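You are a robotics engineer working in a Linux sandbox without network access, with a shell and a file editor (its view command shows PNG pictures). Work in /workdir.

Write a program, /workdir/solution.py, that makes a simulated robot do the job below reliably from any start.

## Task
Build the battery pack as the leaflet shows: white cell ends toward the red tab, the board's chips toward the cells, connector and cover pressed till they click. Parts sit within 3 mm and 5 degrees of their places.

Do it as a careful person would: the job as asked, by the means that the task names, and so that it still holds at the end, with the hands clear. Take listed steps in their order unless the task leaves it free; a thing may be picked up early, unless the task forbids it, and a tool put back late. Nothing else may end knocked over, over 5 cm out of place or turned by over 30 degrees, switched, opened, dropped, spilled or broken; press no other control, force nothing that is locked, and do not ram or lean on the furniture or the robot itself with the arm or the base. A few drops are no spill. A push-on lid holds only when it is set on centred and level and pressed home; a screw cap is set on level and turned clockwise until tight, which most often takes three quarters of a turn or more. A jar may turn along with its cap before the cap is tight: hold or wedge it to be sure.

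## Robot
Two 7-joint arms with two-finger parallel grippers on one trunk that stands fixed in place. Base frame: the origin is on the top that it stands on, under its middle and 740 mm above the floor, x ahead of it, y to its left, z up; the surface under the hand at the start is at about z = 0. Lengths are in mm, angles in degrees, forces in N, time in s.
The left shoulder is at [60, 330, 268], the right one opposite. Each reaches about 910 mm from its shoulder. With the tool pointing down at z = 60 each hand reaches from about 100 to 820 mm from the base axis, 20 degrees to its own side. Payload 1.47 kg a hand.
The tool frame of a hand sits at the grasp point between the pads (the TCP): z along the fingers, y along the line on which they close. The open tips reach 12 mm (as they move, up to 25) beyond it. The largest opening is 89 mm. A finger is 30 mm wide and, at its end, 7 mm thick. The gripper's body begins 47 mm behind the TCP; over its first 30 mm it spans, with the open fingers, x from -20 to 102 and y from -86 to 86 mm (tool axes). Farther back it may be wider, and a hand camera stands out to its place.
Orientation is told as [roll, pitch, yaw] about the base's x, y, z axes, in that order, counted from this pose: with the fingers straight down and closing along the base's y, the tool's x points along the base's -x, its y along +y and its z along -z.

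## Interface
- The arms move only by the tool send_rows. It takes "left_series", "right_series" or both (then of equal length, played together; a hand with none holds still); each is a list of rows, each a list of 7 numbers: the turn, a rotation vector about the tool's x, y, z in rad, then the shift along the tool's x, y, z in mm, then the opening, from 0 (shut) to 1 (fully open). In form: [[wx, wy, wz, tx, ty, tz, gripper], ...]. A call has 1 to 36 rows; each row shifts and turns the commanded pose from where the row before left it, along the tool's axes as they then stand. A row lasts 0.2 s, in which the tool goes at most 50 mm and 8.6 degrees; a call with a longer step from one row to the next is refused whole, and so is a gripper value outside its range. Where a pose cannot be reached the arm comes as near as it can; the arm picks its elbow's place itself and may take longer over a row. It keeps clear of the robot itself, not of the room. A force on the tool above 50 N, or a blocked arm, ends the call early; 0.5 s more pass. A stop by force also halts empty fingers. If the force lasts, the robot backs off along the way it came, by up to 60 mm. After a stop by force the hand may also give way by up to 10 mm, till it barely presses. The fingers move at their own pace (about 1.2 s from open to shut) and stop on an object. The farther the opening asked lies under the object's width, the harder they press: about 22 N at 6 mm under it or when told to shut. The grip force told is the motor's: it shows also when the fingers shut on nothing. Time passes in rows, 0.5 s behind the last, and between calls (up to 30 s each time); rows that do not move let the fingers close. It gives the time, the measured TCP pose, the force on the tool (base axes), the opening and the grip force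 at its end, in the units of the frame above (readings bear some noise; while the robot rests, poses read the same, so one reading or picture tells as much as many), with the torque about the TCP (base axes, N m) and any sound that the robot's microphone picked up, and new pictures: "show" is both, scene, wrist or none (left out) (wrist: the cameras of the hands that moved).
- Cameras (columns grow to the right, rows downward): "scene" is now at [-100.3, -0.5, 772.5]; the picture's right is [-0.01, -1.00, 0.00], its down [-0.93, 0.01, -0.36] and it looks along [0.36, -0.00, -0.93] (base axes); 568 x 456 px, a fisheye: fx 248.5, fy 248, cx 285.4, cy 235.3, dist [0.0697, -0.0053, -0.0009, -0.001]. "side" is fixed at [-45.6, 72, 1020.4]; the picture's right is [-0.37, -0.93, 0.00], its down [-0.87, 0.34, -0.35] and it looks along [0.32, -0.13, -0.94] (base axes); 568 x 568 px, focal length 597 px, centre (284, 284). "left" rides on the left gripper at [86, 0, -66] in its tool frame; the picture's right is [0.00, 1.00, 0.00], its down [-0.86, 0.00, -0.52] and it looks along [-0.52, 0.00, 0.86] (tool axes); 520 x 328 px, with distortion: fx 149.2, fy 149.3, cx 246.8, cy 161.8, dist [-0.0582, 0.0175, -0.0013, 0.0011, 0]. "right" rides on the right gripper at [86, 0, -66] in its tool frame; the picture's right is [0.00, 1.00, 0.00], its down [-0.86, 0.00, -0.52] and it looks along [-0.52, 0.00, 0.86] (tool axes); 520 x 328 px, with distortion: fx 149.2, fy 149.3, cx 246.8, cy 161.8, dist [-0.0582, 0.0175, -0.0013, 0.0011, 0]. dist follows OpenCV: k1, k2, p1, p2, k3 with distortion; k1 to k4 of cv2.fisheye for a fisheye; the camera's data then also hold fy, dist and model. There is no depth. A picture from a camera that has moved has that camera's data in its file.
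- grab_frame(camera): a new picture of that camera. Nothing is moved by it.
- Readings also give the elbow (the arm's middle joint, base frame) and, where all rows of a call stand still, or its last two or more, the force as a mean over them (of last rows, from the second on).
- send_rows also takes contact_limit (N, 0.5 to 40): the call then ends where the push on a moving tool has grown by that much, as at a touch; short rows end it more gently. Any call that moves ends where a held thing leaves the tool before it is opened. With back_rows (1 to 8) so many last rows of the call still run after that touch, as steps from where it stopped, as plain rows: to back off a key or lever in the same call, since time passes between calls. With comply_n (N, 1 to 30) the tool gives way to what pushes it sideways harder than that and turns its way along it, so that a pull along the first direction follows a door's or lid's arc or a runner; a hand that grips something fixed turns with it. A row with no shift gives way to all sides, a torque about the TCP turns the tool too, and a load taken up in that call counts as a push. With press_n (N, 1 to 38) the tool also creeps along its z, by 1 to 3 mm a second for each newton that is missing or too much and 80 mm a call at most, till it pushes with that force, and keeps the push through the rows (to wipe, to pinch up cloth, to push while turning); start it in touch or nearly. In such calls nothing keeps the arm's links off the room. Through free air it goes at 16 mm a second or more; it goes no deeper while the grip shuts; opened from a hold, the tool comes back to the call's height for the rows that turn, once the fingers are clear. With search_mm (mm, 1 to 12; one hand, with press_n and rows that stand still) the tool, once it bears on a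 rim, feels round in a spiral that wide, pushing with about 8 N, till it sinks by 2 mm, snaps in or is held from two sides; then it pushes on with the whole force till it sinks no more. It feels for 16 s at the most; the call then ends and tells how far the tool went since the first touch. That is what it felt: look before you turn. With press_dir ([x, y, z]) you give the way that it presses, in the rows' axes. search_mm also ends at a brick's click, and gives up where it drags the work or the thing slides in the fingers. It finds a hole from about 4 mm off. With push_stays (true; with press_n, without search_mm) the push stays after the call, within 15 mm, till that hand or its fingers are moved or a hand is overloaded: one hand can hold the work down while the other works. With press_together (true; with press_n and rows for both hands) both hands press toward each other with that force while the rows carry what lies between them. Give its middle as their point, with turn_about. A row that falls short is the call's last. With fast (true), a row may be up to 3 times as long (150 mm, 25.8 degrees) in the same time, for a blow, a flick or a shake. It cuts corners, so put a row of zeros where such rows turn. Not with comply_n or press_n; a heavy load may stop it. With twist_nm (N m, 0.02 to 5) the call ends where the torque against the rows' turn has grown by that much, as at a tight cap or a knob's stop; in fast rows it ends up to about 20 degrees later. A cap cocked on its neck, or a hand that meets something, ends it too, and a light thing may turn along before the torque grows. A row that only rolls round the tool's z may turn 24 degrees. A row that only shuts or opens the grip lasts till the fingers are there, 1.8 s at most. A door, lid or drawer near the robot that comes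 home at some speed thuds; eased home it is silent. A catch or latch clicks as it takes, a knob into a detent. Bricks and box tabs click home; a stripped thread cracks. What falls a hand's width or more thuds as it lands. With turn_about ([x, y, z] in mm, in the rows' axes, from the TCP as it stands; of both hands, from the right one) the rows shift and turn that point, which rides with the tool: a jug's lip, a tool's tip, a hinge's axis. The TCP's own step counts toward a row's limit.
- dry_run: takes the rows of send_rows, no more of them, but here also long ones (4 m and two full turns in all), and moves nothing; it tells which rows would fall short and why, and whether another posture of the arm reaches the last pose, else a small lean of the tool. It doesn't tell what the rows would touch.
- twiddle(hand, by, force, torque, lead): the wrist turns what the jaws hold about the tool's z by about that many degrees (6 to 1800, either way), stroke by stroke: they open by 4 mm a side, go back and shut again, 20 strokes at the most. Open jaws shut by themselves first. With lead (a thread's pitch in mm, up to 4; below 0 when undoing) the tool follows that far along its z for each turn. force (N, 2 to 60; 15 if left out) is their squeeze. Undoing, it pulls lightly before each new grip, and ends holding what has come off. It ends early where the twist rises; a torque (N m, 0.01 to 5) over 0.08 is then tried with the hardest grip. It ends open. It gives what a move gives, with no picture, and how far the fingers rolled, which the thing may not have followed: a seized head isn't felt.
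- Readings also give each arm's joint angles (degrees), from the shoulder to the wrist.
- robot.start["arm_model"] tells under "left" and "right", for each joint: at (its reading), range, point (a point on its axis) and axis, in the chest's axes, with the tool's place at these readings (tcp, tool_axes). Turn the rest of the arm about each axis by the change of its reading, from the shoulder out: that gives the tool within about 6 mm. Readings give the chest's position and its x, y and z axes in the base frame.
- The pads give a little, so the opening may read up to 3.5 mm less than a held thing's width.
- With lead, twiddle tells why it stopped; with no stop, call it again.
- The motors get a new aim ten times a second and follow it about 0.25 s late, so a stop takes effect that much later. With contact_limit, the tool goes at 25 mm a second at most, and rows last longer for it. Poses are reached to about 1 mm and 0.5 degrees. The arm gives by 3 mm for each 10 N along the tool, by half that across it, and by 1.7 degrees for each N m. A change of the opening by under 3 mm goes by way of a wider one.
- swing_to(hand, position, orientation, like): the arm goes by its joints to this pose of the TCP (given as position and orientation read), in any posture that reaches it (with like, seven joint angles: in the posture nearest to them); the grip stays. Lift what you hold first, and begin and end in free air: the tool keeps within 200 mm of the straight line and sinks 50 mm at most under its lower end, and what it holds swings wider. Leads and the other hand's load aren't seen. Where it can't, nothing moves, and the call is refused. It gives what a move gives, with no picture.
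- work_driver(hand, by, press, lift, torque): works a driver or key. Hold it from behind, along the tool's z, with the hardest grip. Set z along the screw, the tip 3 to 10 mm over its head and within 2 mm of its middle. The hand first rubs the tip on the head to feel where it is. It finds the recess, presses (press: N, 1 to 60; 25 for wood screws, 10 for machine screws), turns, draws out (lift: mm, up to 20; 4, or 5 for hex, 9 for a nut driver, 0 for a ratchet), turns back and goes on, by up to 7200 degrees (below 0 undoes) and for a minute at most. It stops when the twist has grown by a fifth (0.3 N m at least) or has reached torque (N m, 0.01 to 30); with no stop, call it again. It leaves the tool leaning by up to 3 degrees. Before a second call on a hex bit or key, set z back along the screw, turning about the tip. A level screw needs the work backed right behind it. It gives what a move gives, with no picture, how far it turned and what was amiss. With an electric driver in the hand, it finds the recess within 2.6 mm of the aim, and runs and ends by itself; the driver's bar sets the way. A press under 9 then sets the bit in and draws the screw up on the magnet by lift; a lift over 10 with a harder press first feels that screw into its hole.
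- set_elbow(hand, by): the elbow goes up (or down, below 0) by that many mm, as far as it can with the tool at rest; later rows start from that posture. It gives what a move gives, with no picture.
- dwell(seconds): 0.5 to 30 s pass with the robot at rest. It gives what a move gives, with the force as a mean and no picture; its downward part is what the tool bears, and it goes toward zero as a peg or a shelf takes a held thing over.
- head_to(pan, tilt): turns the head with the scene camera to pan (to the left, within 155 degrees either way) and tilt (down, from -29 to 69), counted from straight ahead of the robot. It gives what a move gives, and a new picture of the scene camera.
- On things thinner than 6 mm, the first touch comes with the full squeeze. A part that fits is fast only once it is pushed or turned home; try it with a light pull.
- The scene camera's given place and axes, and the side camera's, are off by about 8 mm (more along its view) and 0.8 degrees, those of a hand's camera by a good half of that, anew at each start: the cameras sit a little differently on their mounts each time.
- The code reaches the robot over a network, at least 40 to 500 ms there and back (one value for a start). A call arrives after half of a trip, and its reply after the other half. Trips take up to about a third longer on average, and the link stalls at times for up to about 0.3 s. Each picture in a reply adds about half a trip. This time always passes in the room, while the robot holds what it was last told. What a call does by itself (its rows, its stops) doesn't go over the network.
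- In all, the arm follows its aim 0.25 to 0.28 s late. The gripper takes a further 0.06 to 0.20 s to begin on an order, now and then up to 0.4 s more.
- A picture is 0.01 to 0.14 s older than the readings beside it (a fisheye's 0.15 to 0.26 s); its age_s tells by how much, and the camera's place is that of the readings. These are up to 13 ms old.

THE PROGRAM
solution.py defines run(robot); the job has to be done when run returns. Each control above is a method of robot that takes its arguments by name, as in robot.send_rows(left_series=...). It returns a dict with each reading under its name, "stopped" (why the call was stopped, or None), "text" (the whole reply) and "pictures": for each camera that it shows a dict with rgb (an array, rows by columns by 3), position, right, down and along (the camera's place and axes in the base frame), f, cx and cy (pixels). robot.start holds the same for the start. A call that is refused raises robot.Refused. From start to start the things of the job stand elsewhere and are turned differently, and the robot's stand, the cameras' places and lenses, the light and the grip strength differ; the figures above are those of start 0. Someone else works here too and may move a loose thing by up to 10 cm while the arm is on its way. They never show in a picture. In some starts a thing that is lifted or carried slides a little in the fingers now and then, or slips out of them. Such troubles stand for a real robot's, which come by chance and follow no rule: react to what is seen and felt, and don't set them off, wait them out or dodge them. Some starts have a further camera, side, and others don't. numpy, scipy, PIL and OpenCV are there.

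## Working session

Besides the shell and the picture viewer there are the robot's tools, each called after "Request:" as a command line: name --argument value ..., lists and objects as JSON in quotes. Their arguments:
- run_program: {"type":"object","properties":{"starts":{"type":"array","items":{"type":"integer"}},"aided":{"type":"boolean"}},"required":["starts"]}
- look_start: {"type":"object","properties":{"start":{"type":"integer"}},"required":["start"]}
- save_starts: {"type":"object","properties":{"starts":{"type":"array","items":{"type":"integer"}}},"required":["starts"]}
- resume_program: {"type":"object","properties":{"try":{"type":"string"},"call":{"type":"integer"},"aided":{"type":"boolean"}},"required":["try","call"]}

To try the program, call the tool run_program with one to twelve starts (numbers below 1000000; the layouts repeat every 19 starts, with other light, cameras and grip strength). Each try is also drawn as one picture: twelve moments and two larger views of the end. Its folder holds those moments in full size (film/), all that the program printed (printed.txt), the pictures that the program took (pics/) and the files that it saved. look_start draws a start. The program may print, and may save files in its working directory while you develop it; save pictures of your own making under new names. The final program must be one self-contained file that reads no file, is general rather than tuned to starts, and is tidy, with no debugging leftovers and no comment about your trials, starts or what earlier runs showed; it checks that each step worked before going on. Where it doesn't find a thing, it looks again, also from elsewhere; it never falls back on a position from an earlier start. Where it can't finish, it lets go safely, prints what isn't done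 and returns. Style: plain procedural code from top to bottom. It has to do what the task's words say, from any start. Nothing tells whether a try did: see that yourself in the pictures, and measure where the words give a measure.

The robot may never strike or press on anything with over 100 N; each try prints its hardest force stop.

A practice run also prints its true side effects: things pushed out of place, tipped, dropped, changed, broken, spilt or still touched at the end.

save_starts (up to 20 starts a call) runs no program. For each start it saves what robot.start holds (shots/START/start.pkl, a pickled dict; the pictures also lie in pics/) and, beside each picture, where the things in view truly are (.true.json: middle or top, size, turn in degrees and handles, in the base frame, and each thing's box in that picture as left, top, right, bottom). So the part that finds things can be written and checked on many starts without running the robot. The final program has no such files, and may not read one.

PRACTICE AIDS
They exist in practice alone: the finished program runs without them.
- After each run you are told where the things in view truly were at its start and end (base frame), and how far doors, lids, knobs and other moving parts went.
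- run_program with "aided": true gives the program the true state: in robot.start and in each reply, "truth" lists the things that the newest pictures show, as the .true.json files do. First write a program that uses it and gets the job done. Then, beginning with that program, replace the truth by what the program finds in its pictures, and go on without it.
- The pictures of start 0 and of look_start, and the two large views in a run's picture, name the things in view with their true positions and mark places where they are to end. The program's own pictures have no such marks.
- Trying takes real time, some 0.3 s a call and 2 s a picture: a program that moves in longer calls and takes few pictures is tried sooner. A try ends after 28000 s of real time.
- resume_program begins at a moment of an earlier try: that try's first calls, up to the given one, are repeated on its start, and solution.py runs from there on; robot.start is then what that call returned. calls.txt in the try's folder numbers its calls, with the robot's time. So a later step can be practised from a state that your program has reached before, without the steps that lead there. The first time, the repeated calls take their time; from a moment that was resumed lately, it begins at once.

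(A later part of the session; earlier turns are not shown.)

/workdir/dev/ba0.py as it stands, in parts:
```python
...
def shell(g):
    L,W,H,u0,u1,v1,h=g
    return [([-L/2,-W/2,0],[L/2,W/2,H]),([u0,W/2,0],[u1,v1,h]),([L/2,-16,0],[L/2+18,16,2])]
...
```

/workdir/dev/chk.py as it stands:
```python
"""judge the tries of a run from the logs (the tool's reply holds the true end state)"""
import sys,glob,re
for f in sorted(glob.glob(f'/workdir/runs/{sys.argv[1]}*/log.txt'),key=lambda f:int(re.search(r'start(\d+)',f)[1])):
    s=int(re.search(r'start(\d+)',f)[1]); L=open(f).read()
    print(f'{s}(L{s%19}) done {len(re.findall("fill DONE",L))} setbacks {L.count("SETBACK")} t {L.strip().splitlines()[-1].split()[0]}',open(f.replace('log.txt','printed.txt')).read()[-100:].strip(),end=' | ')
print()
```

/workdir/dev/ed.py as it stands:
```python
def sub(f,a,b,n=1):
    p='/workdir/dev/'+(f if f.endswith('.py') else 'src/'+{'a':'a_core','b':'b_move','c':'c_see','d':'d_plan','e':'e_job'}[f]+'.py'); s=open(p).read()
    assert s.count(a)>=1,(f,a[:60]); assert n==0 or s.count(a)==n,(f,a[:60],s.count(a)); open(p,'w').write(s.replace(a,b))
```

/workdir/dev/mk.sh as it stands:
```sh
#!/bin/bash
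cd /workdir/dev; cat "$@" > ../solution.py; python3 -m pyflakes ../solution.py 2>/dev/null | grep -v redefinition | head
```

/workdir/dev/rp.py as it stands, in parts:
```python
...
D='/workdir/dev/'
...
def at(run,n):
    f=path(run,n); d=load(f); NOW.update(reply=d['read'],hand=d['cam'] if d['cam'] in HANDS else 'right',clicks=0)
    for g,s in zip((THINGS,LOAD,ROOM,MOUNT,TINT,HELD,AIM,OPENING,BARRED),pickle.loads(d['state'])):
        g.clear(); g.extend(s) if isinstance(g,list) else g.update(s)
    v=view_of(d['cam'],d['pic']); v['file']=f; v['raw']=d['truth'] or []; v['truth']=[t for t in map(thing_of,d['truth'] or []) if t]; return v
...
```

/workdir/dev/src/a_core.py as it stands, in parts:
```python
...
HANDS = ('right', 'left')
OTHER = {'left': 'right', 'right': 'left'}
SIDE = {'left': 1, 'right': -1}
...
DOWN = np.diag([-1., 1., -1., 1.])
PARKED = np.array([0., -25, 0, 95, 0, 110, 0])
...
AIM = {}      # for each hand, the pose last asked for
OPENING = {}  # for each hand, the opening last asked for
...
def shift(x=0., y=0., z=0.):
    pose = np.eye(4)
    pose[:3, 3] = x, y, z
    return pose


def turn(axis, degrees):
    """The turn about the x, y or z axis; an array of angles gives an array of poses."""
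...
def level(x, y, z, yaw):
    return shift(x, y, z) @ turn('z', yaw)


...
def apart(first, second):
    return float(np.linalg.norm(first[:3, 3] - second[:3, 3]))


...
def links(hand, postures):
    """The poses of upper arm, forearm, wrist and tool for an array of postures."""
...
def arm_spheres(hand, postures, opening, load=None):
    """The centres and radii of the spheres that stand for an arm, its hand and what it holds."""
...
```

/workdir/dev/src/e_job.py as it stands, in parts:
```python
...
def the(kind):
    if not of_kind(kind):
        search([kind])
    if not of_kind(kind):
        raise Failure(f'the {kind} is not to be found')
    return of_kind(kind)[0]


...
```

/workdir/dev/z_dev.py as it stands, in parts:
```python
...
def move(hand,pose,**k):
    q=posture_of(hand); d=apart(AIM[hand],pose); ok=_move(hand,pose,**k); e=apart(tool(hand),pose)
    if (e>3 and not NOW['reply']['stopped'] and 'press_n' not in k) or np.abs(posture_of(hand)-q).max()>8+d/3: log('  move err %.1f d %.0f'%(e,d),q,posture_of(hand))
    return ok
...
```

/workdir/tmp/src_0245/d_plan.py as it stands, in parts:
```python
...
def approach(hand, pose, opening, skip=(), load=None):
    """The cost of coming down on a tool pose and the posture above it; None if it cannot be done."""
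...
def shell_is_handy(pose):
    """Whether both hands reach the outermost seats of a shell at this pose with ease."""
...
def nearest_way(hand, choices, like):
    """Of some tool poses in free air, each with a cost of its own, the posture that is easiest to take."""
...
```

```bash
cd /workdir/dev; export OMP_NUM_THREADS=1; cat > t18.py <<'E'
from rp import *
OPENING.update(left=40,right=40)
def rep(hand,q,tag):
    q=np.array(q,float); P,R=arm_spheres(hand,q,40); P=P[0]
    x,y,z=P.T; o=''
    for name,g in (('mast',np.hypot(x,y)-32-R),('ocol',np.hypot(np.hypot(x-60,y+SIDE[hand]*330),np.maximum(z-268,0))-72-R),('own',np.hypot(np.hypot(x-60,y-SIDE[hand]*330),np.maximum(z-268,0))-72-R)):
        i=11+np.argmin(g[11:]); o+=' %s %.0f #%d %s'%(name,g[i],i,P[i].round())
    O,S=arm_spheres(OTHER[hand],PARKED,40); D=np.linalg.norm(P[:,None]-O[0],axis=-1)-R[:,None]-S; i,j=np.unravel_index(D.argmin(),D.shape)
    print(tag,hand,o,'other %.0f #%d #%d'%(D.min(),i,j))
for h,q,t in (('left',[116,0,11,85,38,117,-107],'REF'),('left',[126,12,-9,93,28,101,-87],'REF'),('left',[107,-7,24,82,44,125,-117],'ok '),('left',[55,16,33,117,-1,62,32],'REF'),('left',[57,22,36,119,-4,55,40],'REF'),('left',[53,11,30,114,3,68,23],'ok '),('left',[55,14,31,116,1,65,28],'lim'),('left',[67,19,18,120,-8,42,78],'REF'),('left',[63,18,20,120,-10,43,80],'lim'),('left',[81,19,0,119,0,42,-115],'ok '),('right',[38,-96,66,170,46,74,41],'REF'),('right',[48,-74,67,172,65,78,20],'REF'),('right',[30,-83,55,165,39,77,41],'ok '),('right',[58,-69,44,174,10,56,70],'ok ')): rep(h,q,t)
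E
python3 t18.py
```

```text
REF left  mast 68 #16 [-148.   -1.  642.] ocol 420 #16 [-148.   -1.  642.] own 299 #11 [-45. 190. 649.] other 202 #16 #7
REF left  mast 27 #12 [-97.  46. 567.] ocol 269 #16 [-123.  -90.  513.] own 288 #11 [-67. 106. 585.] other 103 #16 #7
ok  left  mast 89 #16 [-155.   68.  698.] ocol 504 #16 [-155.   68.  698.] own 303 #11 [-38. 248. 671.] other 275 #16 #10
REF left  mast 28 #12 [107.  10. 467.] ocol 28 #79 [ 101. -212.  170.] own 245 #11 [111.  64. 512.] other 39 #18 #1
REF left  mast 11 #12 [ 91.  -4. 432.] ocol 20 #79 [  60. -213.  126.] own 240 #11 [103.  43. 482.] other 25 #18 #1
ok  left  mast 45 #12 [122.  26. 501.] ocol 42 #79 [ 134. -213.  220.] own 251 #11 [118.  84. 539.] other 37 #79 #1
lim left  mast 34 #12 [113.  16. 479.] ocol 34 #79 [ 113. -210.  186.] own 247 #11 [114.  71. 522.] other 46 #19 #1
REF left  mast 31 #12 [111.   2. 432.] ocol 25 #74 [  98. -219.  142.] own 238 #11 [111.  49. 484.] other 30 #18 #1
lim left  mast 43 #12 [123.   7. 438.] ocol 37 #74 [ 121. -217.  151.] own 238 #11 [122.  55. 489.] other 41 #18 #1
ok  left  mast 33 #12 [113.  -2. 431.] ocol 37 #75 [ 126. -219.  140.] own 240 #11 [105.  44. 483.] other 43 #18 #1
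REF right  mast 49 #17 [   9. -126.  386.] ocol 303 #75 [107. -62. 225.] own 45 #14 [  -1. -209.  362.] other 283 #75 #0
REF right  mast 30 #75 [-12. -81. 138.] ocol 291 #78 [ 70. -58. 148.] own 26 #14 [   9. -205.  325.] other 289 #78 #0
ok  right  mast 41 #17 [  48. -107.  415.] ocol 304 #75 [116. -62. 233.] own 75 #14 [  27. -191.  400.] other 284 #75 #0
ok  right  mast 53 #17 [  13. -129.  388.] ocol 304 #75 [113. -63. 229.] own 41 #13 [ -27. -263.  385.] other 284 #75 #0
```

```bash
cd /workdir/dev; export OMP_NUM_THREADS=1; python3 - <<'E'
from ed import sub
sub('a',"""            np.hypot(x, y) - 32, np.hypot(np.maximum(np.hypot(x, y) - 50, 0), np.maximum(z - 15, 0))]""","""            np.hypot(x, y) - 32, np.hypot(x + z / 8, y) - np.interp(z, (400, 650), (25, 50)),
            np.hypot(np.maximum(np.hypot(x, y) - 50, 0), np.maximum(z - 15, 0))]""")
sub('a',"and the trunk and the arms' columns.","and the arms' columns, the trunk, the head's mast and the foot.")
sub('b',"""        return move(hand, pose)
    return swing""","""        return apart(AIM[hand], pose) < 45 and move(hand, pose)
    return swing""")
sub('b',"in parts, at last along straight lines, where one swing will not do.","in parts, and a short one straight, where one swing will not do.")
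sub('e',"""        found = approach(hand, pose, OPENING[hand])
        postures += [found[1]] if found and found[0] < 7 else []
""","""        choices = [(2 * step, shift(*step * outward, 40 * step) @ pose) for step in range(4)]
        posture = nearest_way(hand, choices, PARKED)
        postures += [] if posture is None else [posture]
""")
sub('e',"""    shell, postures = the('shell'), []
""","""    shell, postures = the('shell'), []
    outward = ((330, 0) - shell['pose'][:2, 3]) / 5
""")
E
cat > t19.py <<'E'
from rp import *
v=at('028_start95',16)
for c,yaw0 in (((200,-160),-39),((200,160),40),((180,0),90),((430,-100),90),((250,-230),0),((351,-16),-90)):
  for hand in HANDS:
    P=level(*c,6,yaw0); outward=((330,0)-P[:2,3])/5; o=[]
    for yaw, x, z, lean, roll in ((90, 45, 78, 0, 0), (45, 0, 130, 20, 0), (0, -30, 78, 0, 0), (315, 0, 90, 0, 20),(270, 0, 78, 0, 0), (225, 0, 130, 20, 0), (180, -30, 78, 0, 0), (135, 0, 90, 0, -20)):
        pose = P @ turn('z', yaw) @ shift(x, 0, z - 6) @ turn('y', lean) @ turn('x', roll) @ DOWN
        q=nearest_way(hand,[(2 * step, shift(*step * outward, 40 * step) @ pose) for step in range(4)],PARKED)
        o.append('-' if q is None else '%d'%round((links(hand,q)[0,3,2,3]-z)/40))
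    print(c,shell_is_handy(P),hand,' '.join(o))
E
python3 t19.py; ./mk.sh src/*.py z_dev.py
```

```text
(200, -160) True right 0 0 1 2 1 1 1 2
(200, -160) True left 0 0 0 0 0 0 0 0
(200, 160) False right 0 0 0 0 0 0 0 0
(200, 160) False left 1 1 1 0 1 0 1 0
(180, 0) False right 1 2 0 0 0 0 0 0
(180, 0) False left 1 0 0 0 0 0 0 0
(430, -100) True right 0 0 0 0 0 0 0 0
(430, -100) True left 0 0 0 0 0 0 0 0
(250, -230) False right 0 0 1 2 1 2 0 2
(250, -230) False left 0 0 1 1 0 0 0 1
(351, -16) True right 0 0 0 0 0 0 0 0
(351, -16) True left 0 0 0 0 0 0 0 0
```

Request:
run_program --starts '[114,110,111,112,127,180]' --aided true

```text
start 114: the program ran to its end; ended at 706 s after 486 calls; force stops 0; side effects: none; picture: runs/029_start114/film.png
truly, at the start (base frame, mm): battery shell middle [148.0, -143.0, 6.0], turned 6.0 degrees; battery cell middle [495.0, 131.0, 9.0], turned 122.0 degrees; battery cell middle [368.0, -108.0, 9.0], turned -176.0 degrees; battery cell middle [173.0, 16.0, 9.0], turned 141.0 degrees; battery cell middle [254.0, 53.0, 9.0], turned 57.0 degrees; battery cell middle [320.0, -15.0, 9.0], turned 100.0 degrees; battery cell middle [539.0, 158.0, 9.0], turned 167.0 degrees; contact plate middle [346.0, -333.0, 13.0], turned -97.0 degrees; contact plate middle [341.0, -373.0, 13.0], turned -97.0 degrees; contact plate middle [336.0, -413.0, 13.0], turned -97.0 degrees; contact plate middle [331.0, -452.0, 13.0], turned -97.0 degrees; protection board middle [403.0, -401.0, 13.0], turned -97.0 degrees; connector block middle [381.0, -246.0, 8.0], turned 38.0 degrees; battery cover middle [465.0, -108.0, 10.0], turned -90.0 degrees; leaflet middle [610.0, -89.0, 133.0], turned -91.0 degrees; slotted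 plate holder middle [364.0, -396.0, 5.0], turned -97.0 degrees
truly, at the end (base frame, mm): battery shell middle [214.0, -157.0, 6.0], turned -39.0 degrees; battery cell middle [249.0, -217.0, 12.0], turned -39.0 degrees; battery cell middle [206.0, -153.0, 12.0], turned -39.0 degrees; battery cell middle [192.0, -170.0, 12.0], turned -39.0 degrees; battery cell middle [148.0, -106.0, 12.0], turned -40.0 degrees; battery cell middle [134.0, -123.0, 12.0], turned -39.0 degrees; battery cell middle [263.0, -199.0, 12.0], turned -39.0 degrees; contact plate middle [228.0, -184.0, 12.0], turned -39.0 degrees; contact plate middle [170.0, -138.0, 12.0], turned -39.0 degrees; contact plate middle [285.0, -232.0, 12.0], turned -39.0 degrees; contact plate middle [113.0, -91.0, 12.0], turned -39.0 degrees; protection board middle [214.0, -143.0, 12.0], turned -39.0 degrees; connector block middle [271.0, -168.0, 11.0], turned 141.0 degrees; battery cover middle [200.0, -160.0, 16.0], turned -39.0 degrees

start 110: the program ran to its end; ended at 793 s after 404 calls; force stops 0; side effects: none; picture: runs/029_start110/film.png
truly, at the start (base frame, mm): battery shell middle [302.0, -42.0, 6.0], turned -84.0 degrees; battery cell middle [179.0, 148.0, 9.0], turned 79.0 degrees; battery cell middle [481.0, -18.0, 9.0], turned 61.0 degrees; battery cell middle [398.0, 4.0, 9.0], turned -125.0 degrees; battery cell middle [158.0, 373.0, 9.0], turned 50.0 degrees; battery cell middle [470.0, 274.0, 9.0], turned 111.0 degrees; battery cell middle [94.0, 222.0, 9.0], turned -127.0 degrees; contact plate middle [335.0, -241.0, 13.0], turned -111.0 degrees; contact plate middle [320.0, -279.0, 13.0], turned -111.0 degrees; contact plate middle [306.0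, -316.0, 13.0], turned -111.0 degrees; contact plate middle [291.0, -353.0, 13.0], turned -111.0 degrees; protection board middle [374.0, -321.0, 13.0], turned -111.0 degrees; connector block middle [166.0, -205.0, 8.0], turned 73.0 degrees; battery cover middle [201.0, -23.0, 10.0], turned 93.0 degrees; slotted plate holder middle [336.0, -306.0, 5.0], turned -111.0 degrees; leaflet middle [629.0, -8.0, 133.0], turned -90.0 degrees
truly, at the end (base frame, mm): battery shell middle [312.0, 15.0, 6.0], turned -87.0 degrees; battery cell middle [283.0, 96.0, 12.0], turned -87.0 degrees; battery cell middle [309.0, 23.0, 12.0], turned -87.0 degrees; battery cell middle [305.0, 97.0, 12.0], turned -87.0 degrees; battery cell middle [158.0, 373.0, 9.0], turned 50.0 degrees; battery cell middle [287.0, 22.0, 12.0], turned -87.0 degrees; battery cell middle [314.0, -51.0, 12.0], turned -87.0 degrees; contact plate middle [293.0, 133.0, 12.0], turned -87.0 degrees; contact plate middle [297.0, 60.0, 12.0], turned 94.0 degrees; contact plate middle [300.0, -14.0, 12.0], turned 93.0 degrees; contact plate middle [305.0, -88.0, 12.0], turned -86.0 degrees; protection board middle [322.0, 24.0, 12.0], turned -87.0 degrees; connector block middle [166.0, -205.0, 8.0], turned 73.0 degrees; battery cover middle [200.0, -22.0, 10.0], turned 92.0 degrees
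Stopped: the cell is not where it was last seen. Not built in: cell, connector, cover

start 111: the program ran to its end; ended at 756 s after 412 calls; force stops 0; side effects: none; picture: runs/029_start111/film.png
truly, at the start (base frame, mm): battery shell middle [364.0, 10.0, 6.0], turned -96.0 degrees; battery cell middle [205.0, 106.0, 9.0], turned -11.0 degrees; battery cell middle [289.0, 436.0, 9.0], turned 116.0 degrees; battery cell middle [212.0, 231.0, 9.0], turned -94.0 degrees; battery cell middle [169.0, -16.0, 9.0], turned 76.0 degrees; battery cell middle [485.0, 235.0, 9.0], turned -92.0 degrees; battery cell middle [440.0, 382.0, 9.0], turned 46.0 degrees; contact plate middle [366.0, -185.0, 13.0], turned -94.0 degrees; contact plate middle [363.0, -225.0, 13.0], turned -94.0 degrees; contact plate middle [361.0, -265.0, 13.0], turned -94.0 degrees; contact plate middle [358.0, -305.0, 13.0], turned -94.0 degrees; protection board middle [427.0, -250.0, 13.0], turned -94.0 degrees; connector block middle [236.0, -347.0, 8.0], turned -117.0 degrees; battery cover middle [472.0, -3.0, 10.0], turned -91.0 degrees; ribbed cell holder middle [370.0, 252.0, 4.0], turned -90.0 degrees; leaflet middle [629.0, -8.0, 133.0], turned -90.0 degrees
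truly, at the end (base frame, mm): battery shell middle [365.0, 9.0, 6.0], turned -96.0 degrees; battery cell middle [372.0, 92.0, 12.0], turned -96.0 degrees; battery cell middle [357.0, -56.0, 12.0], turned -96.0 degrees; battery cell middle [349.0, 94.0, 12.0], turned -95.0 degrees; battery cell middle [363.0, 18.0, 12.0], turned -96.0 degrees; battery cell middle [335.0, -53.0, 12.0], turned -96.0 degrees; battery cell middle [342.0, 20.0, 12.0], turned -96.0 degrees; contact plate middle [365.0, 129.0, 12.0], turned -96.0 degrees; contact plate middle [357.0, 56.0, 12.0], turned -96.0 degrees; contact plate middle [350.0, -18.0, 12.0], turned -96.0 degrees; contact plate middle [341.0, -91.0, 12.0], turned 84.0 degrees; protection board middle [377.0, 17.0, 12.0], turned -96.0 degrees; connector block middle [145.0, -359.0, 8.0], turned -133.0 degrees; battery cover middle [472.0, -3.0, 10.0], turned -91.0 degrees
Stopped: the connector that got away cannot be had back. Not built in: connector, cover

start 112: the program ran to its end; ended at 630 s after 366 calls; force stops 0; side effects: none; picture: runs/029_start112/film.png
truly, at the start (base frame, mm): battery shell middle [323.0, 15.0, 6.0], turned -91.0 degrees; battery cell middle [72.0, 131.0, 9.0], turned -35.0 degrees; battery cell middle [110.0, 419.0, 9.0], turned 177.0 degrees; battery cell middle [537.0, 372.0, 9.0], turned -2.0 degrees; battery cell middle [116.0, 68.0, 9.0], turned 11.0 degrees; battery cell middle [222.0, 74.0, 9.0], turned -86.0 degrees; battery cell middle [455.0, 349.0, 9.0], turned 58.0 degrees; contact plate middle [235.0, -164.0, 13.0], turned -119.0 degrees; contact plate middle [215.0, -199.0, 13.0], turned -119.0 degrees; contact plate middle [196.0,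 -234.0, 13.0], turned -119.0 degrees; contact plate middle [177.0, -269.0, 13.0], turned -119.0 degrees; protection board middle [263.0, -248.0, 13.0], turned -119.0 degrees; connector block middle [149.0, -50.0, 8.0], turned -156.0 degrees; battery cover middle [410.0, 36.0, 10.0], turned -89.0 degrees; leaflet middle [565.0, 51.0, 133.0], turned -90.0 degrees; ribbed cell holder middle [320.0, 302.0, 4.0], turned -90.0 degrees
truly, at the end (base frame, mm): battery shell middle [320.0, 46.0, 6.0], turned -91.0 degrees; battery cell middle [72.0, 131.0, 9.0], turned -35.0 degrees; battery cell middle [110.0, 419.0, 9.0], turned 177.0 degrees; battery cell middle [537.0, 372.0, 9.0], turned -2.0 degrees; battery cell middle [116.0, 68.0, 9.0], turned 11.0 degrees; battery cell middle [222.0, 74.0, 9.0], turned -86.0 degrees; battery cell middle [455.0, 349.0, 9.0], turned 58.0 degrees; contact plate middle [305.0, 18.0, 12.0], turned -91.0 degrees; contact plate middle [308.0, 92.0, 12.0], turned 89.0 degrees; contact plate middle [310.0, 166.0, 12.0], turned -91.0 degrees; contact plate middle [305.0, -56.0, 12.0], turned -91.0 degrees; protection board middle [331.0, 41.0, 17.0], turned -91.0 degrees; connector block middle [149.0, -50.0, 8.0], turned -156.0 degrees; battery cover middle [410.0, 36.0, 10.0], turned -89.0 degrees
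Stopped: the board that got away cannot be had back. Not built in: board, cell, cell, cell, cell, cell, cell, connector, cover

start 127: the program ran to its end; ended at 924 s after 471 calls; force stops 0; side effects: none; picture: runs/029_start127/film.png
truly, at the start (base frame, mm): battery shell middle [208.0, 96.0, 6.0], turned -136.0 degrees; battery cell middle [353.0, 356.0, 13.0], turned 121.0 degrees; battery cell middle [519.0, 379.0, 9.0], turned -35.0 degrees; battery cell middle [437.0, 326.0, 9.0], turned 28.0 degrees; battery cell middle [269.0, 221.0, 9.0], turned -145.0 degrees; battery cell middle [165.0, 389.0, 9.0], turned -11.0 degrees; battery cell middle [48.0, 229.0, 9.0], turned 62.0 degrees; contact plate middle [323.0, -104.0, 13.0], turned -101.0 degrees; contact plate middle [316.0, -143.0, 13.0], turned -101.0 degrees; contact plate middle [308.0, -182.0, 13.0], turned -101.0 degrees; contact plate middle [301.0, -222.0, 13.0], turned -101.0 degrees; protection board middle [376.0, -175.0, 13.0], turned -101.0 degrees; connector block middle [226.0, -169.0, 8.0], turned 131.0 degrees; battery cover middle [384.0, 92.0, 10.0], turned -95.0 degrees; leaflet middle [569.0, 67.0, 133.0], turned -88.0 degrees; slotted plate holder middle [337.0, -167.0, 5.0], turned -101.0 degrees
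truly, at the end (base frame, mm): battery shell middle [209.0, 96.0, 6.0], turned -135.0 degrees; battery cell middle [213.0, 102.0, 12.0], turned -135.0 degrees; battery cell middle [266.0, 155.0, 12.0], turned -135.0 degrees; battery cell middle [250.0, 171.0, 12.0], turned -135.0 degrees; battery cell middle [197.0, 119.0, 12.0], turned -135.0 degrees; battery cell middle [161.0, 52.0, 12.0], turned -135.0 degrees; battery cell middle [145.0, 67.0, 12.0], turned -135.0 degrees; contact plate middle [284.0, 189.0, 12.0], turned -135.0 degrees; contact plate middle [232.0, 138.0, 12.0], turned 45.0 degrees; contact plate middle [179.0, 85.0, 12.0], turned -135.0 degrees; contact plate middle [127.0, 33.0, 12.0], turned -135.0 degrees; protection board middle [223.0, 94.0, 12.0], turned -136.0 degrees; connector block middle [192.0, 40.0, 11.0], turned 44.0 degrees; battery cover middle [207.0, 110.0, 16.0], turned -135.0 degrees

start 180: the program ran to its end; ended at 649 s after 416 calls; force stops 0; side effects: none; picture: runs/029_start180/film.png
truly, at the start (base frame, mm): battery shell middle [336.0, 34.0, 6.0], turned -90.0 degrees; battery cell middle [378.0, 210.0, 13.0], turned -112.0 degrees; battery cell middle [227.0, 151.0, 9.0], turned -74.0 degrees; battery cell middle [310.0, 470.0, 9.0], turned -59.0 degrees; battery cell middle [176.0, 251.0, 9.0], turned -147.0 degrees; battery cell middle [258.0, 378.0, 9.0], turned 101.0 degrees; battery cell middle [526.0, 277.0, 9.0], turned -71.0 degrees; contact plate middle [288.0, -169.0, 13.0], turned -73.0 degrees; contact plate middle [300.0, -207.0, 13.0], turned -73.0 degrees; contact plate middle [312.0, -245.0, 13.0], turned -73.0 degrees; contact plate middle [323.0, -284.0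, 13.0], turned -73.0 degrees; protection board middle [368.0, -207.0, 13.0], turned -73.0 degrees; connector block middle [479.0, -363.0, 8.0], turned 159.0 degrees; battery cover middle [457.0, 29.0, 10.0], turned -86.0 degrees; leaflet middle [619.0, -9.0, 133.0], turned -90.0 degrees; ribbed cell holder middle [370.0, 302.0, 4.0], turned -90.0 degrees
truly, at the end (base frame, mm): battery shell middle [338.0, 34.0, 6.0], turned -90.0 degrees; battery cell middle [335.0, 116.0, 12.0], turned -90.0 degrees; battery cell middle [336.0, 43.0, 12.0], turned -90.0 degrees; battery cell middle [313.0, 116.0, 12.0], turned -90.0 degrees; battery cell middle [314.0, 43.0, 12.0], turned -90.0 degrees; battery cell middle [314.0, -31.0, 12.0], turned -90.0 degrees; battery cell middle [336.0, -31.0, 12.0], turned -89.0 degrees; contact plate middle [325.0, 153.0, 12.0], turned 90.0 degrees; contact plate middle [325.0, 79.0, 12.0], turned -90.0 degrees; contact plate middle [325.0, 5.0, 12.0], turned -90.0 degrees; contact plate middle [325.0, -68.0, 12.0], turned 90.0 degrees; protection board middle [349.0, 43.0, 12.0], turned -90.0 degrees; connector block middle [366.0, -18.0, 11.0], turned 89.0 degrees; battery cover middle [327.0, 42.0, 16.0], turned -90.0 degrees
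```

```bash
cd /workdir/dev; python3 chk.py 029; for f in ../runs/029*; do echo == $f; grep -h SETBACK $f/log.txt | cut -c1-100 | head -8; done
```

```text
110(L15) done 10 setbacks 21 t 790.3 Stopped: the cell is not where it was last seen. Not built in: cell, connector, cover | 111(L16) done 11 setbacks 2 t 751.7 Stopped: the connector that got away cannot be had back. Not built in: connector, cover | 112(L17) done 4 setbacks 2 t 626.6 away cannot be had back. Not built in: board, cell, cell, cell, cell, cell, cell, connector, cover | 114(L0) done 13 setbacks 1 t 704.0  | 127(L13) done 13 setbacks 1 t 920.9  | 180(L9) done 13 setbacks 1 t 646.4  | 
== ../runs/029_start110
  47.4 SETBACK the shell is not where it was last seen #13
 560.5 SETBACK the cell is not where it was last seen #79
 572.8 SETBACK the cell is not where it was last seen #81
 585.1 SETBACK the cell is not where it was last seen #83
 597.4 SETBACK the cell is not where it was last seen #85
 609.3 SETBACK the cell is not where it was last seen #87
 621.5 SETBACK the cell is not where it was last seen #89
 633.8 SETBACK the cell is not where it was last seen #91
== ../runs/029_start111
 572.0 SETBACK the connector is not where it was last seen #75
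 587.9 SETBACK the right arm finds no way #76
== ../runs/029_start112
  48.6 SETBACK the shell is not where it was last seen #13
 382.1 SETBACK the board is not where it was last seen #53
== ../runs/029_start114
 548.8 SETBACK there is no room for the fingers at the cell #69
== ../runs/029_start127
 674.0 SETBACK the right arm finds no way #70
== ../runs/029_start180
 515.9 SETBACK the connector lies otherwise than it seemed #75
```

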